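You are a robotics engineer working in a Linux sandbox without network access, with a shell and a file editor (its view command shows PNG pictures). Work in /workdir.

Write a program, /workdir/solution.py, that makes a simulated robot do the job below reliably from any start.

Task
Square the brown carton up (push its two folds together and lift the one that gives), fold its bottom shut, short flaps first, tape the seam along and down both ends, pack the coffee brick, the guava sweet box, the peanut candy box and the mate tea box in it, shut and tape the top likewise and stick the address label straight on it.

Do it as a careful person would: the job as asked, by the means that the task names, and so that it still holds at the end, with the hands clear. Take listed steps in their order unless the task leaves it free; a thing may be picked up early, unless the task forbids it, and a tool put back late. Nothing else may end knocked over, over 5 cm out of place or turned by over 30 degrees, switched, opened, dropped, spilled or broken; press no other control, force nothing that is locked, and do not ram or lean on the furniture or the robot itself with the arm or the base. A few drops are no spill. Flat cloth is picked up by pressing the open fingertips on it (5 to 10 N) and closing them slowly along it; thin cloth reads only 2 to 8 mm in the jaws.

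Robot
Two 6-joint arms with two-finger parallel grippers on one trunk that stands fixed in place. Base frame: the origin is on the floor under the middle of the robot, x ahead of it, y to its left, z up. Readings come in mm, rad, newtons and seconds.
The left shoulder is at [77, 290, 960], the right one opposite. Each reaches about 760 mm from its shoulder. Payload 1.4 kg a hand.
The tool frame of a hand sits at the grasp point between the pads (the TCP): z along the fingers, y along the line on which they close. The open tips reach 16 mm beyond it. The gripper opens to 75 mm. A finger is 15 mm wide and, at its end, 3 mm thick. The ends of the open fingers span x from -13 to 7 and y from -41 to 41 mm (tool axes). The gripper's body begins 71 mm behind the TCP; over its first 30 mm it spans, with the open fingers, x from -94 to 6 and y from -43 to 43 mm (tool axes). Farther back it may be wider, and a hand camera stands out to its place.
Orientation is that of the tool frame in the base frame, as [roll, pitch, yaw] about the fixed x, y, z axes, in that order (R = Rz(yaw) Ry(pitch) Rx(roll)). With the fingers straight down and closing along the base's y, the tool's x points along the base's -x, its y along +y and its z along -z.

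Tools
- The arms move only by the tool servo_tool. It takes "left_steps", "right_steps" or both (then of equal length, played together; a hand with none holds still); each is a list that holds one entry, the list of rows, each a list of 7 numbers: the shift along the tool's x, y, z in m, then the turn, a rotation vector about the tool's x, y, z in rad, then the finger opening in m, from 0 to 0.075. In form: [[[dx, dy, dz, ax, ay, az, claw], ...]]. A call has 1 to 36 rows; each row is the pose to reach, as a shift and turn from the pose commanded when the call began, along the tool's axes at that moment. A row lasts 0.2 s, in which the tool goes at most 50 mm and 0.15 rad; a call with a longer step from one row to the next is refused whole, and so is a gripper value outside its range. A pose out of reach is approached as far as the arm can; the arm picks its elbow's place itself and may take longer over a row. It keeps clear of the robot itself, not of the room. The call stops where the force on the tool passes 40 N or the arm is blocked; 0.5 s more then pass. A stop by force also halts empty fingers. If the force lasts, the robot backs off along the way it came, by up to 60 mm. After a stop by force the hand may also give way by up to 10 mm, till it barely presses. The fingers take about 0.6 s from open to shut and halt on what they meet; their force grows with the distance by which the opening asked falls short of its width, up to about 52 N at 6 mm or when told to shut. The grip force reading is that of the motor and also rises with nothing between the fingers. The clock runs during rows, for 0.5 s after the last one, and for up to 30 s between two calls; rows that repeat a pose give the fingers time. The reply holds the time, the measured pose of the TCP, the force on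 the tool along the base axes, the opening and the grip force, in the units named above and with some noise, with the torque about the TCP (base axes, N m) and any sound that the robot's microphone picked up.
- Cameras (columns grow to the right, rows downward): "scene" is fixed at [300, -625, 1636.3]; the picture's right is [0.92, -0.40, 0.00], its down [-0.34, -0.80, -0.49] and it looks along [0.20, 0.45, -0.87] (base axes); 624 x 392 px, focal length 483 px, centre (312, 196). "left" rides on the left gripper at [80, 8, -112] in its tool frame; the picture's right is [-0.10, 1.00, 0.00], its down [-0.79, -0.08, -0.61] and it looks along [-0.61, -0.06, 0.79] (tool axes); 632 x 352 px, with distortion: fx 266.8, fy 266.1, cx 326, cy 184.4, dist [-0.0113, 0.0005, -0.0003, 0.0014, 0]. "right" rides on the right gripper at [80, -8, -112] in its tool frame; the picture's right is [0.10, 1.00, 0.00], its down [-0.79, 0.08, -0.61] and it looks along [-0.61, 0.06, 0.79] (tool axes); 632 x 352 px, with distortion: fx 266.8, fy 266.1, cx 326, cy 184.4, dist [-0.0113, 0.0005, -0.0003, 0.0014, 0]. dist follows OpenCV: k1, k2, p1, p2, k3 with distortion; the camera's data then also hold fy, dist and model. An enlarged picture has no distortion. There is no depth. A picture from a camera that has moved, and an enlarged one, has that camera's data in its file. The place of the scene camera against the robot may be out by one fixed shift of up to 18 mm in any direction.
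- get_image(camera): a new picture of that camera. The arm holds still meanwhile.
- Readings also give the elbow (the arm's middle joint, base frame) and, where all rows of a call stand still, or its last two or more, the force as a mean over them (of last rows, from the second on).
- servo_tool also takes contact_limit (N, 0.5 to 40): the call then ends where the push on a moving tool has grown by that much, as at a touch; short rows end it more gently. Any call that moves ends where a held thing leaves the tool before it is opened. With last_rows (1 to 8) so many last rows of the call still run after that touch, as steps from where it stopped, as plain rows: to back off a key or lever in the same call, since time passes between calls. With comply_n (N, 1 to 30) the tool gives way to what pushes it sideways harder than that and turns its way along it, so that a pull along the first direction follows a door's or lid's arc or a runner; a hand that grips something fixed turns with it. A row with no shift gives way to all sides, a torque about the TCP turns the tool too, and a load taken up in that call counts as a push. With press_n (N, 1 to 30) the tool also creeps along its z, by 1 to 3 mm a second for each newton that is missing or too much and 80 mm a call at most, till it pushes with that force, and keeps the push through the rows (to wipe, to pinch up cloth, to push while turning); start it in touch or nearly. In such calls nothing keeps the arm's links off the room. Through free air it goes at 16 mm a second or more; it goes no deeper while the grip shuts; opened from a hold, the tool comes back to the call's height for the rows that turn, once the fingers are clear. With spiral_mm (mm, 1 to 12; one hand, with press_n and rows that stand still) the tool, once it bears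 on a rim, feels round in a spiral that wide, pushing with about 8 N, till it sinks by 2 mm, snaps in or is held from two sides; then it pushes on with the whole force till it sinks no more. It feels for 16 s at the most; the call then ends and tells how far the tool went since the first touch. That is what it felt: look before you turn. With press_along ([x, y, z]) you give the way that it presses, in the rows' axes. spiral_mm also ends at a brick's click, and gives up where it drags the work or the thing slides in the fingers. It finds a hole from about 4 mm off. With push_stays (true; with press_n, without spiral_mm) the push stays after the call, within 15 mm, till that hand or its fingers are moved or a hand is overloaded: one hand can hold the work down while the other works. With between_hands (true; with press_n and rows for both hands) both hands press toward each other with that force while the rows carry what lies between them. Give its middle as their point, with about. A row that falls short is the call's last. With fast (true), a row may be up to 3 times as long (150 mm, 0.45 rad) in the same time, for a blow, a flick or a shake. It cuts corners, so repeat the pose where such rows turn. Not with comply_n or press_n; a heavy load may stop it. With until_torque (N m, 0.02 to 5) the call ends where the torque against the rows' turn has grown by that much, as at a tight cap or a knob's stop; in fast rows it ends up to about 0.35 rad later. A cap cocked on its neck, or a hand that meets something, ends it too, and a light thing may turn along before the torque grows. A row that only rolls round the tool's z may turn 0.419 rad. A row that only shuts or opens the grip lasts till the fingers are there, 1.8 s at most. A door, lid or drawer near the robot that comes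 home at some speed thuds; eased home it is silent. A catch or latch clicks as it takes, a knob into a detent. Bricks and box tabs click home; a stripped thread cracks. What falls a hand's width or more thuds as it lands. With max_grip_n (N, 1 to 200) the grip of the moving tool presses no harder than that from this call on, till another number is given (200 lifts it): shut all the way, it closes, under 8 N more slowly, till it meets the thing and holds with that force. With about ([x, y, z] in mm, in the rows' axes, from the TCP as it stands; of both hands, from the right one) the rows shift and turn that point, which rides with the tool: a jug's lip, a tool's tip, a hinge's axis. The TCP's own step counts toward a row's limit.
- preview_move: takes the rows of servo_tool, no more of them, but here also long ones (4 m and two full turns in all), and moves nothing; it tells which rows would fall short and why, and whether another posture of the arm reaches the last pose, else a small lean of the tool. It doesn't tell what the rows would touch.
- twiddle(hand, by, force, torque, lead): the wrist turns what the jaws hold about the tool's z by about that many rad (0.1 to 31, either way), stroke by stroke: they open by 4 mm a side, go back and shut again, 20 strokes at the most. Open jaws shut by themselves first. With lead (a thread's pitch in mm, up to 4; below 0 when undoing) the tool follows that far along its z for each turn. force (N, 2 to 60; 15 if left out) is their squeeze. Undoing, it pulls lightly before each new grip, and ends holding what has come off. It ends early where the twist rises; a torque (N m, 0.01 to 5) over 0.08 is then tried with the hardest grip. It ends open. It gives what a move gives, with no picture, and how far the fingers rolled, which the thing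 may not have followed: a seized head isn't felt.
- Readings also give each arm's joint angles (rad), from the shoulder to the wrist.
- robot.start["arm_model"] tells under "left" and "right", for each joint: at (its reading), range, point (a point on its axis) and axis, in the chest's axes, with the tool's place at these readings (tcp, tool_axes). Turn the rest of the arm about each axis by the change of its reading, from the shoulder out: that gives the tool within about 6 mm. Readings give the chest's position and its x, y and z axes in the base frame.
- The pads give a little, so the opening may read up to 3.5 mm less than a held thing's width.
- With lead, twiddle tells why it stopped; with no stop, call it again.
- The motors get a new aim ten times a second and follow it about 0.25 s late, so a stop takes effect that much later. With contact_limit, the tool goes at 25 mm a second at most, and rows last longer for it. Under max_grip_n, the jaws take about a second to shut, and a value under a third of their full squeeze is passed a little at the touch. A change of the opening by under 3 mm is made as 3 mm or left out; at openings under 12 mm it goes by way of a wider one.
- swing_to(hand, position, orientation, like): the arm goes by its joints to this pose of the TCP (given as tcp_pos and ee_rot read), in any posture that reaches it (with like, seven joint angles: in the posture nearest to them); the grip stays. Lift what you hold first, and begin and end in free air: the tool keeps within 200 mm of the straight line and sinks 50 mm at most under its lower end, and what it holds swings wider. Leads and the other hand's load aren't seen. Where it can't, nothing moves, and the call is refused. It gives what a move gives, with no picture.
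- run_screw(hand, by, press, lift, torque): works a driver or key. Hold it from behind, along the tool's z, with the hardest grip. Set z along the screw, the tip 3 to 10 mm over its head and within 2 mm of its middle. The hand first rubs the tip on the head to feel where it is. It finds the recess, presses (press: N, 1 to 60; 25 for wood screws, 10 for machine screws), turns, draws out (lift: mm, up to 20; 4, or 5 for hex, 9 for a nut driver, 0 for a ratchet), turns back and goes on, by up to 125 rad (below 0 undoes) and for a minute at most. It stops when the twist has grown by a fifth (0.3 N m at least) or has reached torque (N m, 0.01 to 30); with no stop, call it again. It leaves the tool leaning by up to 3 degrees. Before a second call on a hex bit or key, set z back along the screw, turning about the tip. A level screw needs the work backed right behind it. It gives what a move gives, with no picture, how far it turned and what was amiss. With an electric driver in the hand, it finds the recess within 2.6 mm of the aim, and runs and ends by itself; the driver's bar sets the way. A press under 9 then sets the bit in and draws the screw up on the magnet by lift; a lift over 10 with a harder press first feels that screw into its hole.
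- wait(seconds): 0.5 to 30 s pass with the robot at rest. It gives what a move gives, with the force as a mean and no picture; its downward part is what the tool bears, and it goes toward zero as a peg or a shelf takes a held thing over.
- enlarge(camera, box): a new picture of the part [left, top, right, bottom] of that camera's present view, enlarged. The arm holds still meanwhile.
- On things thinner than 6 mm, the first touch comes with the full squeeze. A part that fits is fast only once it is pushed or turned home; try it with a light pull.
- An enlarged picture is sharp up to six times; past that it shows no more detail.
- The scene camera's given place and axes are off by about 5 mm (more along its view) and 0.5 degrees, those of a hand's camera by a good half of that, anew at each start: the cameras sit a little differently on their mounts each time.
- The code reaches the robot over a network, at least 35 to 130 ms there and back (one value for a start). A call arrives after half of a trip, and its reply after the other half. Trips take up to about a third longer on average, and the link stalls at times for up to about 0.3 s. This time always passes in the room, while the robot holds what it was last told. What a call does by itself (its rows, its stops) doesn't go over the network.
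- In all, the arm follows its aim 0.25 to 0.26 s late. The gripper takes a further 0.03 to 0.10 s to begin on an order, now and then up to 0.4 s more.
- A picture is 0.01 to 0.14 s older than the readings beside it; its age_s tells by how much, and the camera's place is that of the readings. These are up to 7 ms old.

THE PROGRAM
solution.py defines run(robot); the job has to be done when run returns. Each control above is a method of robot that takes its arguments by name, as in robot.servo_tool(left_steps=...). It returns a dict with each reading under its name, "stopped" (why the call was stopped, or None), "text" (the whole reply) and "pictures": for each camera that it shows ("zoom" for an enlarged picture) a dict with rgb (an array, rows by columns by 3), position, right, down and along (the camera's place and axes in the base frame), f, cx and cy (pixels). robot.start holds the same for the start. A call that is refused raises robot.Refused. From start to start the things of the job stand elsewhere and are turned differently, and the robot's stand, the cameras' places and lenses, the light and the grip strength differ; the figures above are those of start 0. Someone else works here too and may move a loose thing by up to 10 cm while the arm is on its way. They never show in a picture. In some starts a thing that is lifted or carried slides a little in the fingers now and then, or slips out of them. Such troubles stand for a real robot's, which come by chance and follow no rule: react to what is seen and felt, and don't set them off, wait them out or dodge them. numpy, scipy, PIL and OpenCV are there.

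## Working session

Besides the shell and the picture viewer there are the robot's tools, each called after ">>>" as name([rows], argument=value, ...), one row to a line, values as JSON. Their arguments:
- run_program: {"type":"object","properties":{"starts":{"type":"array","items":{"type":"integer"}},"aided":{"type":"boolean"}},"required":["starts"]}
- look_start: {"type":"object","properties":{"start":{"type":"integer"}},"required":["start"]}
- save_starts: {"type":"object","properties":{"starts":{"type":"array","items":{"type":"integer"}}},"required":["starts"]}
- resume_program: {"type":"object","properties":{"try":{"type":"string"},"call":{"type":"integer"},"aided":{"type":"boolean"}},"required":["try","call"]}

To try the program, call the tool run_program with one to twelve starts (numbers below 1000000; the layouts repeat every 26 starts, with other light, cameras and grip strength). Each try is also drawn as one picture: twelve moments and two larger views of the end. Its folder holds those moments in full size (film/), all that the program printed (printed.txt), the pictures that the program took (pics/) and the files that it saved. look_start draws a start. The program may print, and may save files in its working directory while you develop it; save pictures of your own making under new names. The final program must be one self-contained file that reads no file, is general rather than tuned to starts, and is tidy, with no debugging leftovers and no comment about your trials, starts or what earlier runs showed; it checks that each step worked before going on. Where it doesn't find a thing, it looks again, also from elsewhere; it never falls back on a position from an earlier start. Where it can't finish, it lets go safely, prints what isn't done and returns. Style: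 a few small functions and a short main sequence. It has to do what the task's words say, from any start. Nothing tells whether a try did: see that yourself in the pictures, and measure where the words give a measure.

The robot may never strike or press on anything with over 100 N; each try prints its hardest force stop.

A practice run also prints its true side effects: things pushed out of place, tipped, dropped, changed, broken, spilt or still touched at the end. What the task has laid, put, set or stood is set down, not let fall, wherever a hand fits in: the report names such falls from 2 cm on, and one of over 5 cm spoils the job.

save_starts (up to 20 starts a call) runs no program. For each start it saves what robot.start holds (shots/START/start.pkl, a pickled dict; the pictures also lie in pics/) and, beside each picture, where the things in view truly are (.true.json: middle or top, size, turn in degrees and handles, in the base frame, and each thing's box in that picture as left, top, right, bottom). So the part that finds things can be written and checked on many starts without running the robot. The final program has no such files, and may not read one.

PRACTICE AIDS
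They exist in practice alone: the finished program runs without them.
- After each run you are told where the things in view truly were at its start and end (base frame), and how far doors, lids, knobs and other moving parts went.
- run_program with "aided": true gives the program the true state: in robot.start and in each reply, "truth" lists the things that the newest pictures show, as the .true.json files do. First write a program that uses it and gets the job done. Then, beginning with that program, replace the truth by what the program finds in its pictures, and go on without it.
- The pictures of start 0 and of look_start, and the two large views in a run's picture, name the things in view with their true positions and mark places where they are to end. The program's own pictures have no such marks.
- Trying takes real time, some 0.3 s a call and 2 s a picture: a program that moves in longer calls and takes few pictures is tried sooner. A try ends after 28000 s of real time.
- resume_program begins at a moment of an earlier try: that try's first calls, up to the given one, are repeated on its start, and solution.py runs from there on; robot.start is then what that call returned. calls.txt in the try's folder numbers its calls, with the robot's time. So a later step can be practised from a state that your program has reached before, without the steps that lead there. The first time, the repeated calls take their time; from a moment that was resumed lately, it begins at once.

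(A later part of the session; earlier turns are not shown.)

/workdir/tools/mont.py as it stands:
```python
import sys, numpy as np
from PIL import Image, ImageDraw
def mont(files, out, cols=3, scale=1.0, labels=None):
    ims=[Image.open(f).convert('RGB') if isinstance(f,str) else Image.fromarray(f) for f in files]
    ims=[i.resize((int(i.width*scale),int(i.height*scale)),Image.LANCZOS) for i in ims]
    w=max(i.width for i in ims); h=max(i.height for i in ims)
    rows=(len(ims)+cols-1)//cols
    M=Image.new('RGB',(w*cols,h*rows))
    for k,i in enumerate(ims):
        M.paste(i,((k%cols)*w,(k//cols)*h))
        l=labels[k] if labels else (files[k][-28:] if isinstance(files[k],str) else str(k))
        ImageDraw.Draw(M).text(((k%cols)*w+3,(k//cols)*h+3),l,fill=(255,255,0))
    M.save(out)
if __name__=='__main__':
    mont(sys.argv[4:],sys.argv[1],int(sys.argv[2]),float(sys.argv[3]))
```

>>> run_program(starts=[4], aided=true)

```text
start 4: the program ran to its end; ended at 1 s after 7 calls; force stops 0; side effects: none; picture: runs/003_start4/film.png
truly, at the start (base frame, mm): brown carton middle [481.0, -140.0, 742.0], turned -95.0 degrees; coffee brick middle [390.0, 188.0, 764.0], turned -88.0 degrees; brown carton inside top [436.0, -137.0, 818.0], turned -95.0 degrees; guava sweet box middle [390.0, 88.0, 761.0], turned -93.0 degrees; peanut candy box middle [476.0, 188.0, 763.0], turned -91.0 degrees; mate tea box middle [476.0, 88.0, 764.0], turned -87.0 degrees; address label middle [576.0, 141.0, 815.0], turned -85.0 degrees; brown carton left bottom flap middle [398.0, -108.0, 748.0], turned to 0.0 degrees (shut 90.0, open 0.0); brown carton front bottom flap middle [392.0, -133.0, 742.0], turned to 0.0 degrees (shut 90.0, open 0.0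); brown carton left wall middle [483.0, -115.0, 748.0], turned to 2.0 degrees (shut 90.0, open 0.0); brown carton back bottom flap middle [380.0, -282.0, 751.0], turned to 0.0 degrees (shut 90.0, open 0.0); pantry tray middle [433.0, 138.0, 746.0], turned -90.0 degrees; brown carton right bottom flap middle [381.0, -308.0, 744.0], turned to -0.0 degrees (shut 90.0, open 0.0); brown carton back wall middle [468.0, -290.0, 751.0], turned to 178.0 degrees (shut 90.0, open 0.0); brown carton left top flap middle [567.0, -122.0, 748.0], turned to 0.0 degrees (shut 90.0, open 0.0); brown carton right wall middle [466.0, -315.0, 744.0], turned to 2.0 degrees (shut 90.0, open 0.0)
truly, at the end (base frame, mm): brown carton middle [481.0, -140.0, 742.0], turned -95.0 degrees; coffee brick middle [390.0, 188.0, 764.0], turned -88.0 degrees; brown carton inside top [436.0, -137.0, 818.0], turned -95.0 degrees; guava sweet box middle [390.0, 88.0, 761.0], turned -93.0 degrees; peanut candy box middle [476.0, 188.0, 763.0], turned -91.0 degrees; mate tea box middle [476.0, 88.0, 764.0], turned -87.0 degrees; address label middle [576.0, 141.0, 815.0], turned -85.0 degrees; brown carton left bottom flap middle [398.0, -108.0, 748.0], turned to 0.0 degrees (shut 90.0, open 0.0); brown carton front bottom flap middle [392.0, -133.0, 742.0], turned to 0.0 degrees (shut 90.0, open 0.0); brown carton left wall middle [483.0, -115.0, 748.0], turned to 2.0 degrees (shut 90.0, open 0.0); brown carton back bottom flap middle [380.0, -282.0, 751.0], turned to 0.0 degrees (shut 90.0, open 0.0); pantry tray middle [433.0, 138.0, 746.0], turned -90.0 degrees; brown carton right bottom flap middle [381.0, -308.0, 744.0], turned to -0.0 degrees (shut 90.0, open 0.0); brown carton back wall middle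 [468.0, -290.0, 751.0], turned to 178.0 degrees (shut 90.0, open 0.0); brown carton left top flap middle [567.0, -122.0, 748.0], turned to 0.0 degrees (shut 90.0, open 0.0); brown carton right wall middle [466.0, -315.0, 744.0], turned to 2.0 degrees (shut 90.0, open 0.0)
truly, parts that move: brown carton left bottom flap turns from 90 (shut) to 0 (open) degrees: 0 at the start, 0 to 0 on the way, 0 at the end; brown carton front bottom flap turns from 90 (shut) to 0 (open) degrees: 0 at the start, 0 to 0 on the way, 0 at the end; brown carton left wall turns from 90 (shut) to 0 (open) degrees: 2 at the start, 2 to 2 on the way, 2 at the end; brown carton back bottom flap turns from 90 (shut) to 0 (open) degrees: 0 at the start, 0 to 0 on the way, 0 at the end; brown carton right bottom flap turns from 90 (shut) to 0 (open) degrees: -0 at the start, -0 to -0 on the way, -0 at the end; brown carton back wall turns from 90 (shut) to 0 (open) degrees: 178 at the start, 178 to 178 on the way, 178 at the end; brown carton left top flap turns from 90 (shut) to 0 (open) degrees: 0 at the start, 0 to 0 on the way, 0 at the end; brown carton right wall turns from 90 (shut) to 0 (open) degrees: 2 at the start, 2 to 2 on the way, 2 at the end
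 818.0], 'size': [188.0, 138.0], 'yaw': -95.0}, {'name': 'guava sweet box', 'centre': [390.0, 88.0, 761.0], 'size': [75.0, 50.0, 34.0], 'yaw': -93.0, 'tilt': 0, 'foot_top_z': [744.0, 778.0]}, {'name': 'peanut candy box', 'centre': [476.0, 188.0, 763.0], 'size': [72.0, 46.0, 38.0], 'yaw': -91.0, 'tilt': 0, 'foot_top_z': [744.0, 782.0]}, {'name': 'mate tea box', 'centre': [476.0, 88.0, 764.0], 'size': [70.0, 50.0, 40.0], 'yaw': -87.0, 'tilt': 0, 'foot_top_z': [744.0, 784.0]}, {'name': 'address label', 'centre': [576.0, 141.0, 815.0], 'size': [70.0, 100.0, 0.0], 'yaw': -85.0, 'tilt': 0, 'foot_top_z': [814.0, 816.0]}, {'name': 'brown carton left bottom flap', 'centre': [398.0, -108.0, 748.0], 'handles': [[366.0, -130.0, 749.0]], 'moves': 'turns', 'axis': [-0.08, -1.0, 0.03], 'pivot': [436.0, -111.0, 748.0], 'now': 0.0, 'shut_open': [90.0, 0.0]}, {'name': 'brown carton front bottom flap', 'centre': [392.0, -133.0, 742.0], 'handles': [[365.0, -98.0, 742.0]], 'moves': 'turns', 'axis': [0.08, 1.0, 0.0], 'pivot': [430.0, -136.0, 742.0], 'now': 0.0, 'shut_open': [90.0, 0.0]}, {'name': 'brown carton left wall', 'centre': [483.0, -115.0, 748.0], 'moves': 'turns', 'axis': [-1.0, 0.08, 0.0], 'pivot': [476.0, -190.0, 749.0], 'now': 2.0, 'shut_open': [90.0, 0.0]}, {'name': 'brown carton back bottom flap', 'centre': [380.0, -282.0, 751.0], 'handles': [[347.0, -312.0, 751.0]], 'moves': 'turns', 'axis': [-0.08, -1.0, 0.0], 'pivot': [418.0, -285.0, 751.0], 'now': 0.0, 'shut_open': [90.0, 0.0]}, {'name': 'pantry tray', 'centre': [433.0, 138.0, 746.0], 'size': [200.0, 170.0, 12.0], 'yaw': -90.0, 'tilt': 0, 'foot_top_z': [740.0, 752.0]}, {'name': 'brown carton right bottom flap', 'centre': [381.0, -308.0, 744.0], 'handles': [[354.0, -281.0, 744.0]], 'moves': 'turns', 'axis': [0.08, 1.0, -0.03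], 'pivot': [419.0, -311.0, 744.0], 'now': -0.0, 'shut_open': [90.0, 0.0]}, {'name': 'brown carton back wall', 'centre': [468.0, -290.0, 751.0], 'moves': 'turns', 'axis': [-1.0, 0.08, 0.0], 'pivot': [460.0, -389.0, 749.0], 'now': 178.0, 'shut_open': [90.0, 0.0]}, {'name': 'brown carton left top flap', 'centre': [567.0, -122.0, 748.0], 'handles': [[597.0, -125.0, 748.0]], 'moves': 'turns', 'axis': [0.08, 1.0, -0.03], 'pivot': [529.0, -119.0, 748.0], 'now': 0.0, 'shut_open': [90.0, 0.0]}, {'name': 'brown carton right wall', 'centre': [466.0, -315.0, 744.0], 'moves': 'turns', 'axis': [-1.0, 0.08, 0.0], 'pivot': [472.0, -240.0, 743.0], 'now': 2.0, 'shut_open': [90.0, 0.0]}]
['Refused', 'start']
```

>>> save_starts(starts=[13,14,15,16,17,18,19,20,21,22,23,24,25])

```text
shots/13: start.pkl, pics/000_scene.true.json, pics/000_right.true.json, pics/000_left.true.json
shots/14: start.pkl, pics/000_scene.true.json, pics/000_right.true.json, pics/000_left.true.json
shots/15: start.pkl, pics/000_scene.true.json, pics/000_right.true.json, pics/000_left.true.json
shots/16: start.pkl, pics/000_scene.true.json, pics/000_right.true.json, pics/000_left.true.json
shots/17: start.pkl, pics/000_scene.true.json, pics/000_right.true.json, pics/000_left.true.json
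shots/18: start.pkl, pics/000_scene.true.json, pics/000_right.true.json, pics/000_left.true.json
shots/19: start.pkl, pics/000_scene.true.json, pics/000_right.true.json, pics/000_left.true.json
shots/20: start.pkl, pics/000_scene.true.json, pics/000_right.true.json, pics/000_left.true.json
shots/21: start.pkl, pics/000_scene.true.json, pics/000_right.true.json, pics/000_left.true.json
shots/22: start.pkl, pics/000_scene.true.json, pics/000_right.true.json, pics/000_left.true.json
shots/23: start.pkl, pics/000_scene.true.json, pics/000_right.true.json, pics/000_left.true.json
shots/24: start.pkl, pics/000_scene.true.json, pics/000_right.true.json, pics/000_left.true.json
shots/25: start.pkl, pics/000_scene.true.json, pics/000_right.true.json, pics/000_left.true.json
```

```bash
cd /workdir; ls -R runs/003_start4; cat runs/003_start4/calls.txt; head -c 1500 runs/003_start4/printed.txt; python3 - <<'E'
import json,pickle
for s in range(26):
    T={}
    for c in ('scene','left','right'):
        for t in json.load(open(f'shots/{s}/pics/000_{c}.true.json'))['things']: T[t['name']]=t
    st=pickle.load(open(f'shots/{s}/start.pkl','rb'))
    def g(n):
        t=T.get(n)
        return '%s %s'%([int(x) for x in t['centre']],t.get('yaw')) if t else '-'
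    print(s,'C',g('brown carton'),'T',g('pantry tray'),'L',g('address label'),'G',g('red tape gun'), [int(x) for x in st['pictures']['scene']['position']])
    for n in T:
        if 'carton' not in n and n not in ('coffee brick','guava sweet box','peanut candy box','mate tea box','address label','pantry tray'): print('      ',T[n])
E
```

```text
runs/003_start4:
c1.png
c2.png
c3.png
c4.png
calls.txt
card.png
carton.png
film
film.png
lab.png
pics
printed.txt
solution.py

runs/003_start4/film:
00_0s.png
01_0s.png
02_0s.png
03_0s.png
04_0s.png
05_0s.png
06_1s.png
07_1s.png
08_1s.png
09_1s.png
10_1s.png
11_1s.png

runs/003_start4/pics:
000_left.json
000_left.png
000_right.json
000_right.png
000_scene.json
000_scene.png
001_zoom.json
001_zoom.png
002_zoom.json
002_zoom.png
003_zoom.json
003_zoom.png
004_zoom.json
004_zoom.png
005_zoom.json
005_zoom.png
006_zoom.json
006_zoom.png
007_zoom.json
007_zoom.png
1 0.1 s enlarge
2 0.3 s enlarge
3 0.5 s enlarge
4 0.7 s enlarge
5 0.8 s enlarge
6 1.0 s enlarge
7 1.2 s enlarge
card 1.51 times; it has an f, cx and cy of its own {'position': array([ 392.2, -799.2, 1335.6]), 'right': array([ 0.985 , -0.1723,  0.    ]), 'down': array([-0.1004, -0.574 , -0.8127]), 'along': array([ 0.1401,  0.8005, -0.5827]), 'f': 676.4, 'cx': 153.6, 'cy': 235.2, 'age_s': 0.073}
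c1 3.92 times; it has an f, cx and cy of its own {'position': array([ 392.2, -799.2, 1335.6]), 'right': array([ 0.985 , -0.1723,  0.    ]), 'down': array([-0.1004, -0.574 , -0.8127]), 'along': array([ 0.1401,  0.8005, -0.5827]), 'f': 1758.7, 'cx': -385.8, 'cy': 533.1, 'age_s': 0.072}
c2 3.56 times; it has an f, cx and cy of its own {'position': array([ 392.2, -799.2, 1335.6]), 'right': array([ 0.985 , -0.1723,  0.    ]), 'down': array([-0.1004, -0.574 , -0.8127]), 'along': array([ 0.1401,  0.8005, -0.5827]), 'f': 1598.8, 'cx': -487.9, 'cy': 377.7, 'age_s': 0.071}
c3 3.92 times; it has an f, cx and cy of its own {'position': array([ 392.2, -799.2, 1335.6]), 'right': array([ 0.985 , -0.1723,  0.    ]), 'down': array([-0.1004, -0.574 , -0.8127]), 'along': array([ 0.1401,  0.8005, -0.5827]), 'f': 1758.7, 'cx': -268.2, 'cy': 297.9, 'age_s': 0.06}
c4 3.56 times; it has an f, cx and cy of its own {'position': array([ 392.2, -799.2, 1335.6]), 'right': array([ 0.985 , -0.1723,  0.    ]), 'down': array([-0.1004, -0.574 , -0.8127]), 'along': array([ 0.1401,  0.8005, -0.5827]), 'f': 1598.8, 'cx': -464.9, 'cy': 92.7, 'age_s': 0.106}
carton 2.31 times; it has an f, cx and cy of its own {'position': array([ 3920 C [520, -203, 742] -100.0 T [434, 110, 746] 91.0 L [611, 29, 815] -99.0 G - [300, -625, 1636]
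1 C [426, -95, 742] -87.0 T [415, 160, 746] -90.0 L [570, 156, 815] -80.0 G - [263, 577, 1634]
2 C [431, -190, 742] -90.0 T [412, 108, 746] -96.0 L [576, 83, 815] -113.0 G - [-31, -869, 1684]
3 C [510, -150, 742] -90.0 T [451, 147, 746] -81.0 L [622, 100, 815] -90.0 G - [322, -716, 1420]
       {'name': 'label feeder', 'centre': [655.0, 100.0, 777.0], 'size': [120.0, 118.0, 75.0], 'yaw': -90.0, 'tilt': 0, 'foot_top_z': [740.0, 815.0]}
4 C [481, -140, 742] -95.0 T [433, 138, 746] -90.0 L [576, 141, 815] -85.0 G - [392, -799, 1335]
5 C - T - L [522, 0, 815] -90.0 G - [287, -748, 1500]
6 C [410, -250, 742] -90.0 T [355, 58, 746] 97.0 L [522, 0, 815] -90.0 G - [-29, 348, 1672]
7 C - T [369, 60, 746] -177.0 L [527, 51, 815] -86.0 G - [-197, -1241, 1884]
8 C [368, -245, 742] -102.0 T - L [526, -43, 815] -83.0 G [451, -576, 769] -6.0 [261, 512, 1659]
       {'name': 'red tape gun', 'centre': [451.0, -576.0, 769.0], 'size': [307.0, 125.0, 58.0], 'yaw': -6.0, 'tilt': 0, 'foot_top_z': [740.0, 798.0], 'handles': [[356.0, -583.0, 769.0]], 'box': [53, -4, 193, 215]}
9 C [460, -200, 742] -90.0 T [420, 37, 746] 87.0 L [572, 50, 815] -90.0 G - [-17, 642, 1908]
10 C [394, -170, 742] -98.0 T - L [526, 20, 815] -90.0 G - [64, -1014, 1698]
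11 C [398, -199, 742] -88.0 T - L [522, 50, 815] -90.0 G - [11, -938, 1680]
12 C [474, -240, 742] -76.0 T [457, 58, 746] -90.0 L [608, 33, 815] -85.0 G - [113, 404, 1655]
13 C [453, -134, 742] -65.0 T [398, 109, 746] -97.0 L [571, 94, 815] -80.0 G - [4, -627, 1382]
14 C [510, -250, 742] -90.0 T [465, 10, 746] -90.0 L [622, 0, 815] -90.0 G - [204, 412, 1662]
15 C [434, -167, 742] -65.0 T [406, 109, 746] -97.0 L [560, 72, 815] -83.0 G - [194, -760, 1357]
       {'name': 'label feeder', 'centre': [593.0, 75.0, 777.0], 'size': [120.0, 118.0, 75.0], 'yaw': -83.0, 'tilt': 0, 'foot_top_z': [740.0, 815.0], 'box': [386, 202, 470, 264]}
16 C [454, -233, 742] -110.0 T - L [562, 61, 815] -84.0 G - [17, -669, 1435]
17 C [487, -77, 742] -91.0 T [418, 162, 746] -87.0 L [576, 105, 815] -91.0 G - [334, -590, 1488]
       {'name': 'label feeder', 'centre': [609.0, 105.0, 777.0], 'size': [120.0, 118.0, 75.0], 'yaw': -91.0, 'tilt': 0, 'foot_top_z': [740.0, 815.0]}
18 C [411, -346, 742] 20.0 T - L [572, 0, 815] -90.0 G - [253, 475, 1630]
19 C [415, -149, 742] -76.0 T [407, 100, 746] 89.0 L [574, 87, 815] -86.0 G - [246, 579, 1646]
20 C [459, -157, 742] -88.0 T [397, 64, 746] 10.0 L [574, 86, 815] -79.0 G - [147, -960, 1691]
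21 C [464, -249, 742] -74.0 T [413, 107, 746] -92.0 L [574, 8, 815] -73.0 G - [129, 494, 1605]
22 C [535, -241, 742] -89.0 T [454, 0, 746] 10.0 L [615, -17, 815] -93.0 G - [237, 580, 1558]
23 C [523, -213, 742] -80.0 T [451, 21, 746] -87.0 L [625, 72, 815] -100.0 G - [150, 487, 1608]
24 C [494, -153, 742] -81.0 T [479, 114, 746] -89.0 L [624, 117, 815] -93.0 G - [226, 626, 1591]
25 C [443, -193, 742] -105.0 T [411, 61, 746] -85.0 L [568, 34, 815] -109.0 G - [175, 523, 1588]
```

```bash
cd /workdir; python3 tools/mont.py view/m.png 3 1.0 $(for i in 13 14 15 16 17 18 19 20 21 22 23 24 25 12; do echo shots/$i/pics/000_scene.png; done);  python3 tools/mont.py view/m2.png 3 1.0 runs/003_start4/{card,c1,c2,c3,c4,lab}.png
```

```text
(no output)
```

View /workdir/view/m.png

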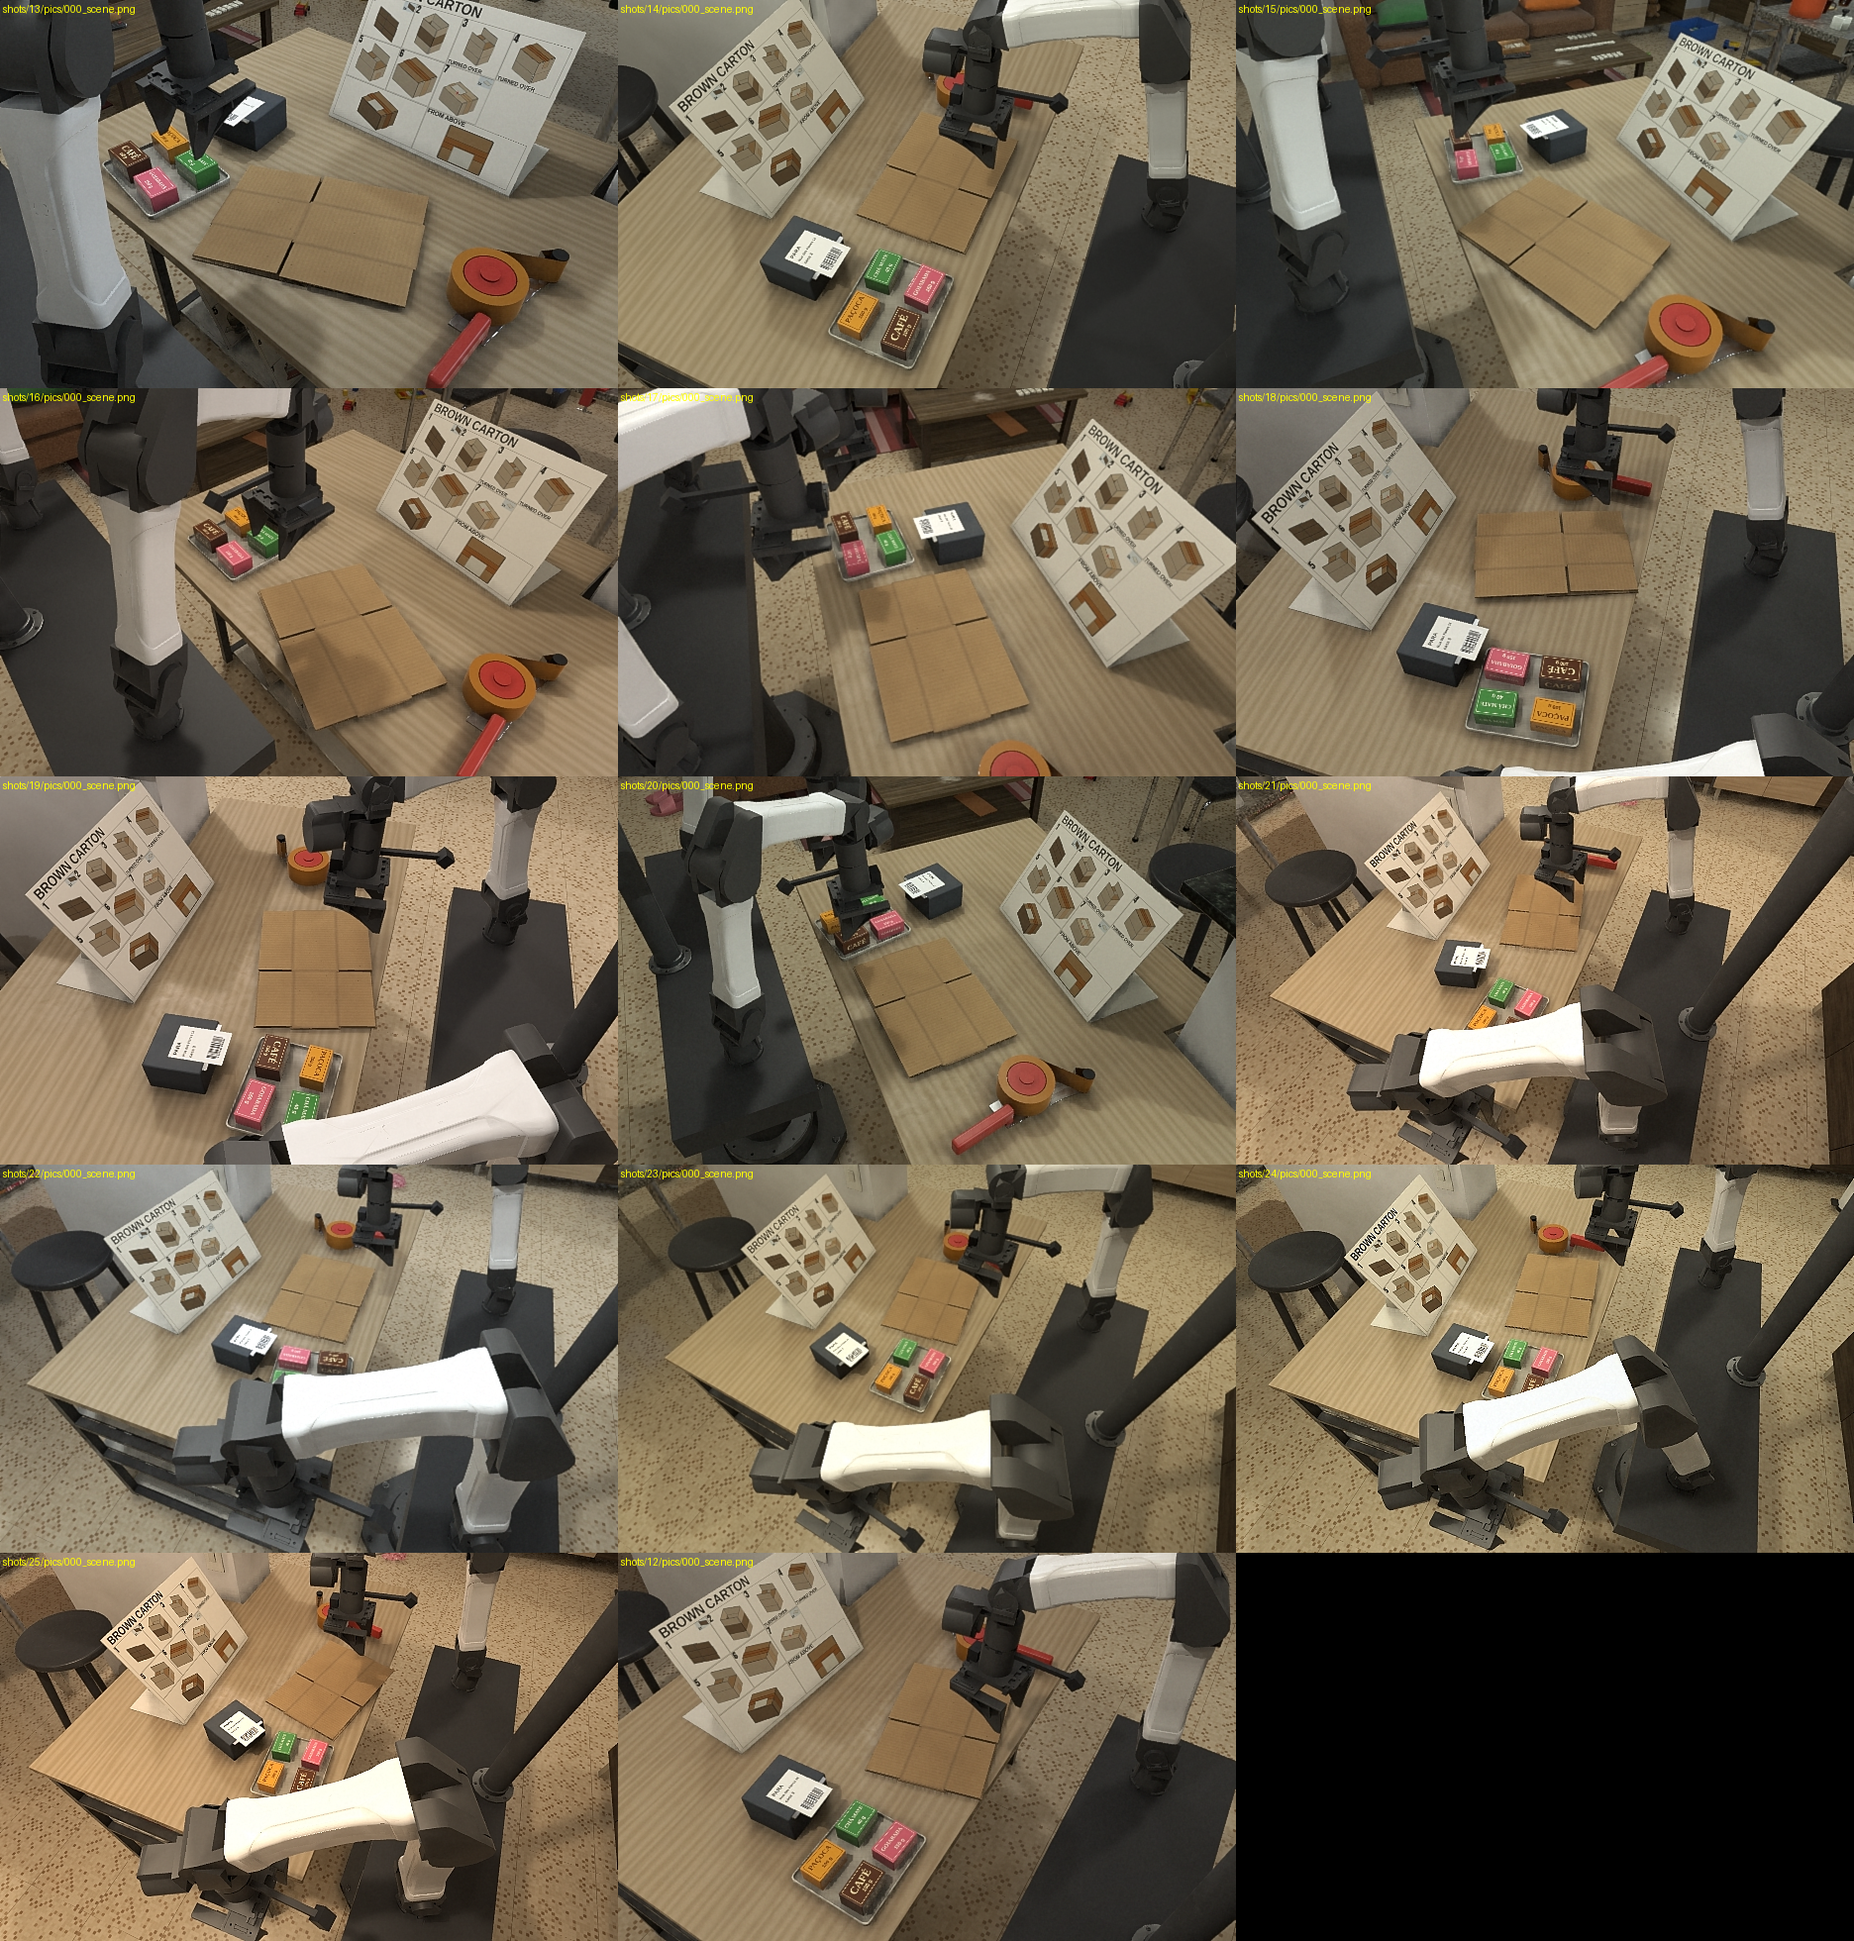

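View /workdir/view/m2.png

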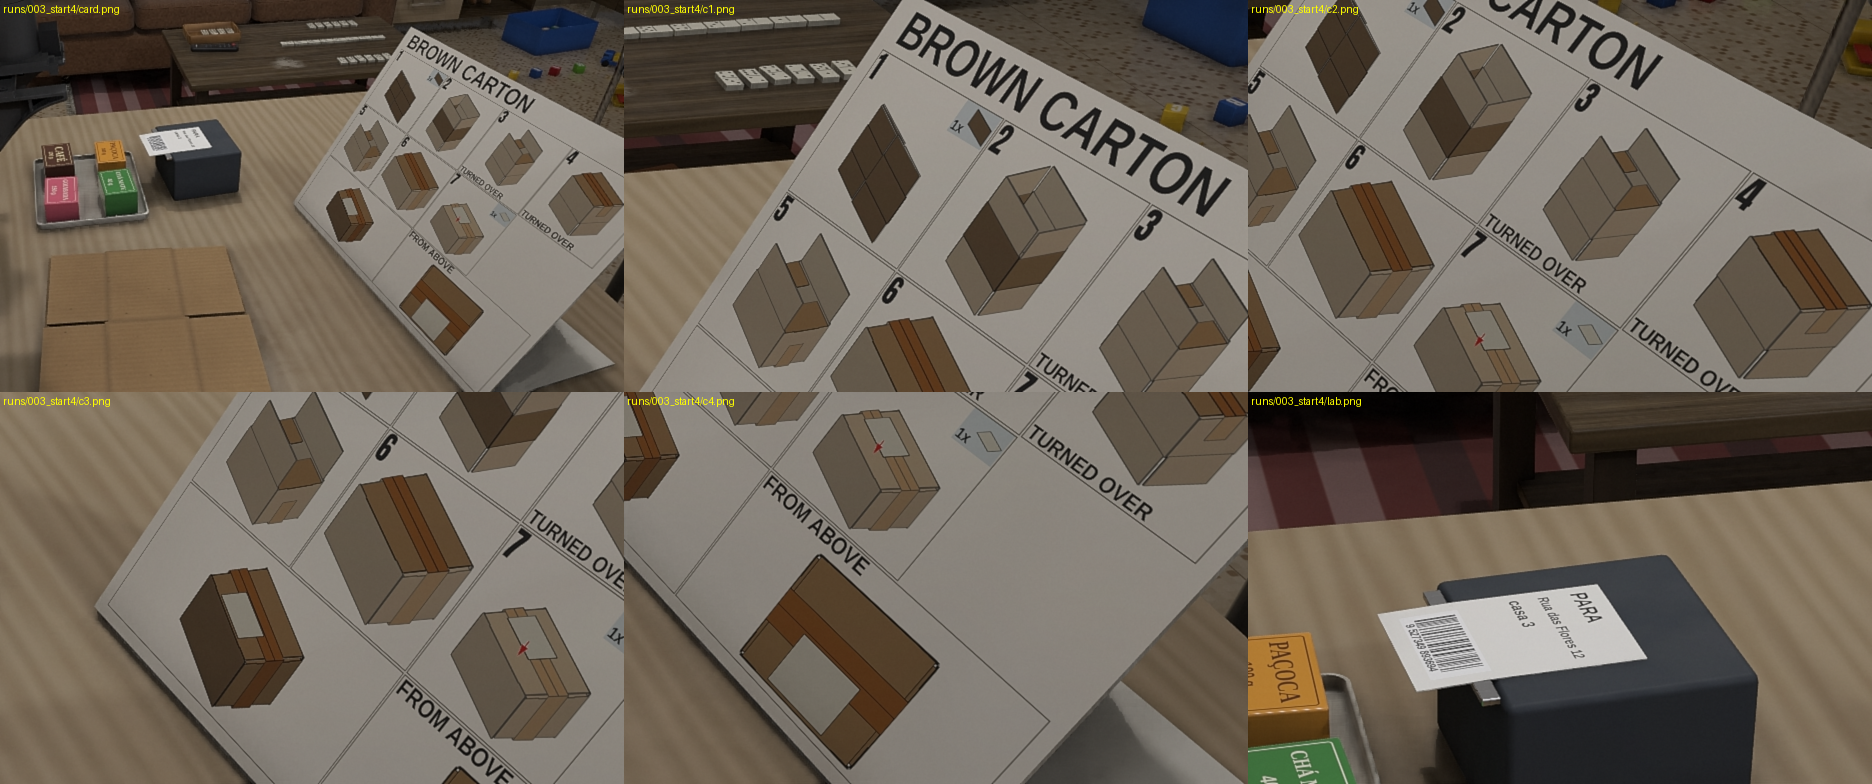

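```bash
cd /workdir; cat > solution.py <<'E'
import numpy as np, os, sys, time
from PIL import Image
def run(robot):
    print(os.getcwd(), os.path.exists('/workdir/tools/mont.py'), sys.version)
    for n,b in dict(gun=[420,230,590,392],gun2=[490,240,590,320],gun3=[440,270,540,350],grip=[100,20,280,180],e1=[185,210,300,290],e2=[380,190,460,320]).items():
        r=robot.enlarge(camera='scene',box=b)
        Image.fromarray(r['pictures']['zoom']['rgb']).save(n+'.png')
E
```

```text
(no output)
```

>>> run_program(starts=[13], aided=true)

```text
start 13: the program ran to its end; ended at 1 s after 6 calls; force stops 0; side effects: none; picture: runs/005_start13/film.png
truly, at the start (base frame, mm): brown carton middle [453.0, -134.0, 742.0], turned -65.0 degrees; coffee brick middle [361.0, 164.0, 764.0], turned -95.0 degrees; brown carton inside top [412.0, -153.0, 818.0], turned -65.0 degrees; guava sweet box middle [349.0, 64.0, 761.0], turned -100.0 degrees; peanut candy box middle [446.0, 154.0, 763.0], turned -98.0 degrees; mate tea box middle [434.0, 54.0, 764.0], turned -94.0 degrees; address label middle [571.0, 94.0, 815.0], turned -80.0 degrees; brown carton left bottom flap middle [365.0, -148.0, 748.0], turned to 0.0 degrees (shut 90.0, open 0.0); brown carton front bottom flap middle [372.0, -172.0, 742.0], turned to 0.0 degrees (shut 90.0, open 0.0); brown carton left wall middle [442.0, -112.0, 748.0], turned to 2.0 degrees (shut 90.0, open 0.0); brown carton left top flap middle [518.0, -75.0, 748.0], turned to 0.0 degrees (shut 90.0, open 0.0); brown carton front top flap middle [533.0, -96.0, 742.0], turned to 0.0 degrees (shut 90.0, open 0.0); brown carton back bottom flap middle [437.0, -308.0, 751.0], turned to 0.0 degrees (shut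 90.0, open 0.0); pantry tray middle [398.0, 109.0, 746.0], turned -97.0 degrees; brown carton back wall middle [517.0, -270.0, 751.0], turned to 178.0 degrees (shut 90.0, open 0.0); brown carton right bottom flap middle [451.0, -329.0, 744.0], turned to -0.0 degrees (shut 90.0, open 0.0)
truly, at the end (base frame, mm): brown carton middle [453.0, -134.0, 742.0], turned -65.0 degrees; coffee brick middle [361.0, 164.0, 764.0], turned -95.0 degrees; brown carton inside top [412.0, -153.0, 818.0], turned -65.0 degrees; guava sweet box middle [349.0, 64.0, 761.0], turned -100.0 degrees; peanut candy box middle [446.0, 154.0, 763.0], turned -98.0 degrees; mate tea box middle [434.0, 54.0, 764.0], turned -94.0 degrees; address label middle [571.0, 94.0, 815.0], turned -80.0 degrees; brown carton left bottom flap middle [365.0, -148.0, 748.0], turned to 0.0 degrees (shut 90.0, open 0.0); brown carton front bottom flap middle [372.0, -172.0, 742.0], turned to 0.0 degrees (shut 90.0, open 0.0); brown carton left wall middle [442.0, -112.0, 748.0], turned to 2.0 degrees (shut 90.0, open 0.0); brown carton left top flap middle [518.0, -75.0, 748.0], turned to 0.0 degrees (shut 90.0, open 0.0); brown carton front top flap middle [533.0, -96.0, 742.0], turned to 0.0 degrees (shut 90.0, open 0.0); brown carton back bottom flap middle [437.0, -308.0, 751.0], turned to 0.0 degrees (shut 90.0, open 0.0); pantry tray middle [398.0, 109.0, 746.0], turned -97.0 degrees; brown carton back wall middle [517.0, -270.0, 751.0], turned to 178.0 degrees (shut 90.0, open 0.0); brown carton right bottom flap middle [451.0, -329.0, 744.0], turned to -0.0 degrees (shut 90.0, open 0.0)
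truly, parts that move: brown carton left bottom flap turns from 90 (shut) to 0 (open) degrees: 0 at the start, 0 to 0 on the way, 0 at the end; brown carton front bottom flap turns from 90 (shut) to 0 (open) degrees: 0 at the start, 0 to 0 on the way, 0 at the end; brown carton left wall turns from 90 (shut) to 0 (open) degrees: 2 at the start, 2 to 2 on the way, 2 at the end; brown carton left top flap turns from 90 (shut) to 0 (open) degrees: 0 at the start, 0 to 0 on the way, 0 at the end; brown carton front top flap turns from 90 (shut) to 0 (open) degrees: 0 at the start, 0 to 0 on the way, 0 at the end; brown carton back bottom flap turns from 90 (shut) to 0 (open) degrees: 0 at the start, 0 to 0 on the way, 0 at the end; brown carton back wall turns from 90 (shut) to 0 (open) degrees: 178 at the start, 178 to 178 on the way, 178 at the end; brown carton right bottom flap turns from 90 (shut) to 0 (open) degrees: -0 at the start, -0 to -0 on the way, -0 at the end
/workdir/runs/005_start13 True 3.13.15 (main, Aug  5 2026, 12:25:43) [GCC 15.3.0]
```

```bash
cd /workdir; python3 tools/mont.py view/m2.png 3 1.0 runs/005_start13/{gun,gun2,gun3,grip,e1,e2}.png; python3 -c "
from PIL import Image
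print(Image.open('runs/005_start13/film.png').size, Image.open('runs/005_start13/film/00_0s.png').size)"
```

```text
(1280, 1000) (640, 400)
```

View /workdir/view/m2.png

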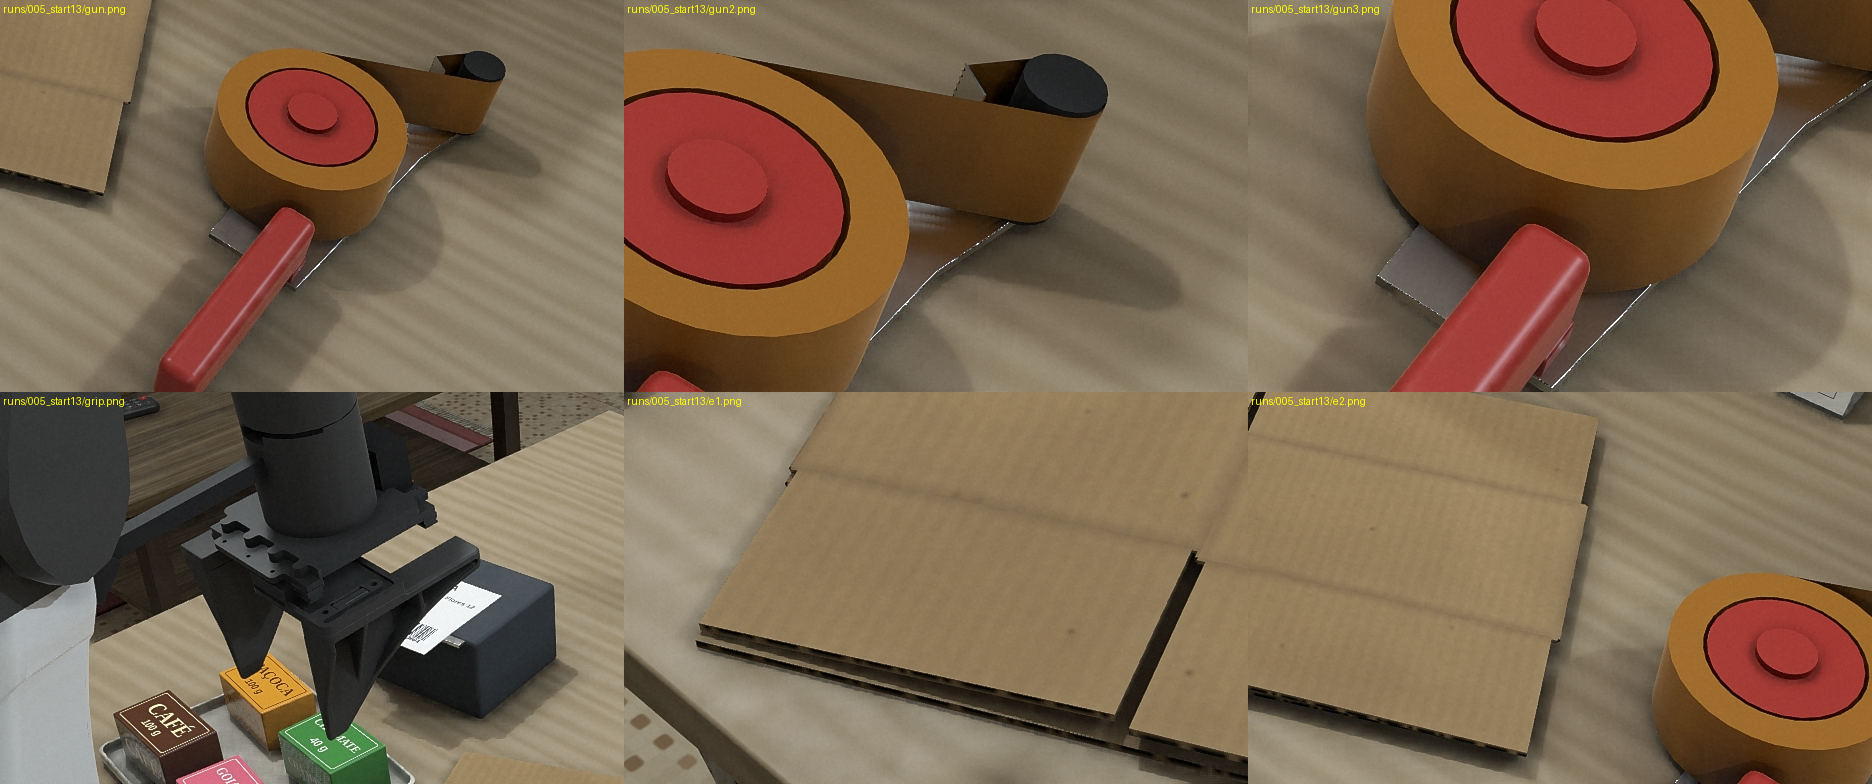

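View /workdir/runs/005_start13/film.png

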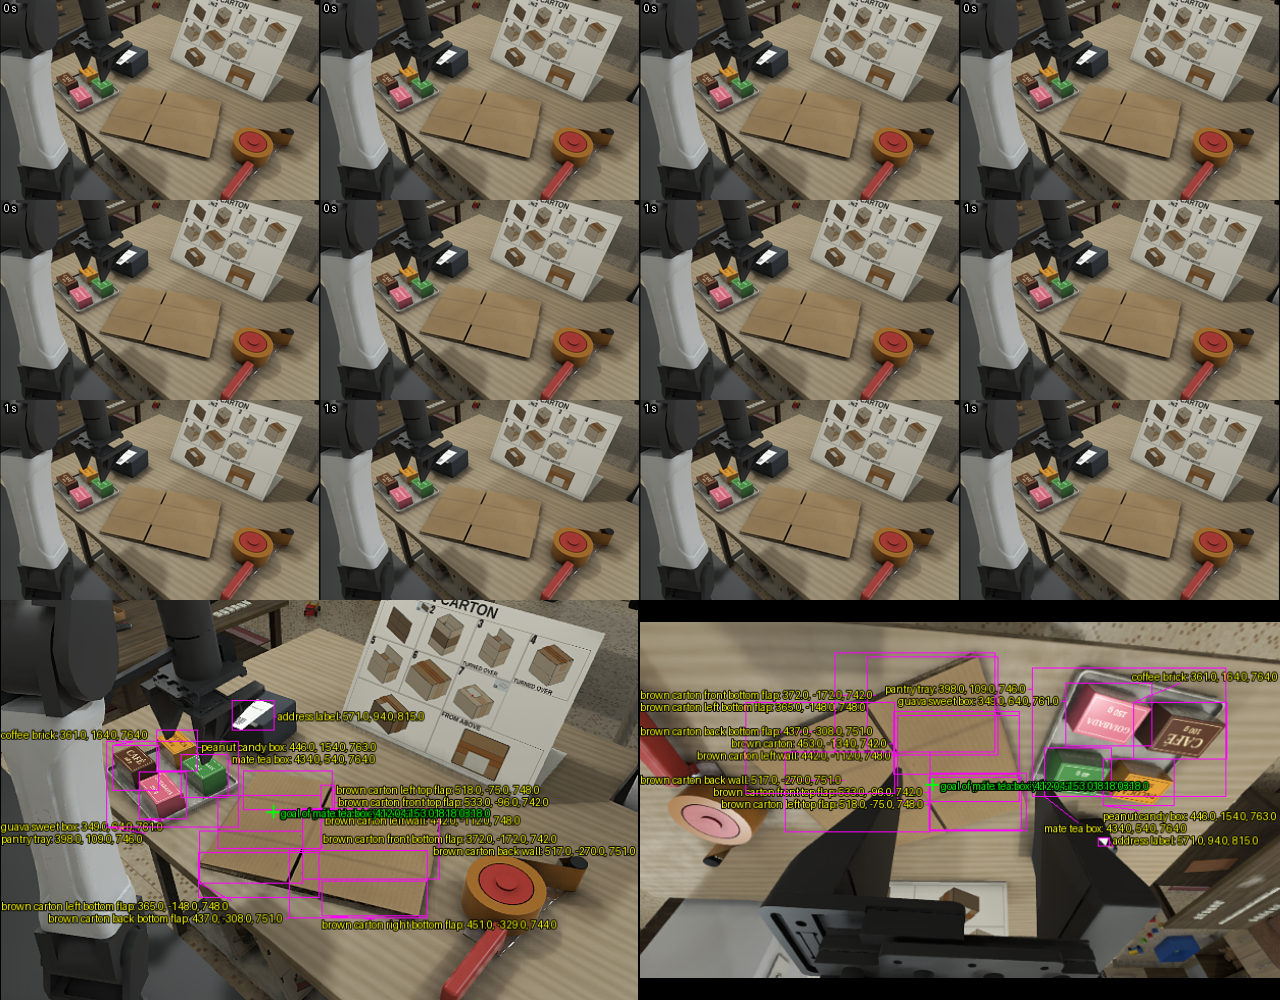

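```bash
cd /workdir; cat > solution.py <<'E'
import numpy as np, os, sys, time
def show(n,r):
    print('-----',n); print(r['text']); print([k for k in r.keys()], list(r.get('pictures',{}).keys()), r['stopped'])
def run(robot):
    t=time.time()
    rows=[[0,0,-0.01*i,0,0,0,0.075] for i in range(1,6)]
    show('up',robot.servo_tool(right_steps=[rows])); print(time.time()-t)
    show('prev',robot.preview_move(right_steps=[[[0,0,-0.1,0,0,0,0.075],[-0.6,0,-0.1,0,0,0,0.075]]])); print(time.time()-t)
    show('prev',robot.preview_move(right_steps=[[[0,0,-0.01,0,0,0,0.075]]])); print(time.time()-t)
    show('swing',robot.swing_to(hand='right',position=[450,-400,900],orientation=[np.pi,0,np.pi])); print(time.time()-t)
    rows=[[0,0,0.005*i,0,0,0,0.0] for i in range(1,37)]
    show('down',robot.servo_tool(right_steps=[rows],contact_limit=8)); print(time.time()-t)
    show('wait',robot.wait(seconds=1)); print(time.time()-t)
    show('img',robot.get_image(camera='right')); print(time.time()-t)
    show('zoom',robot.enlarge(camera='right',box=[200,100,450,300])); print(time.time()-t)
E
```

```text
(no output)
```

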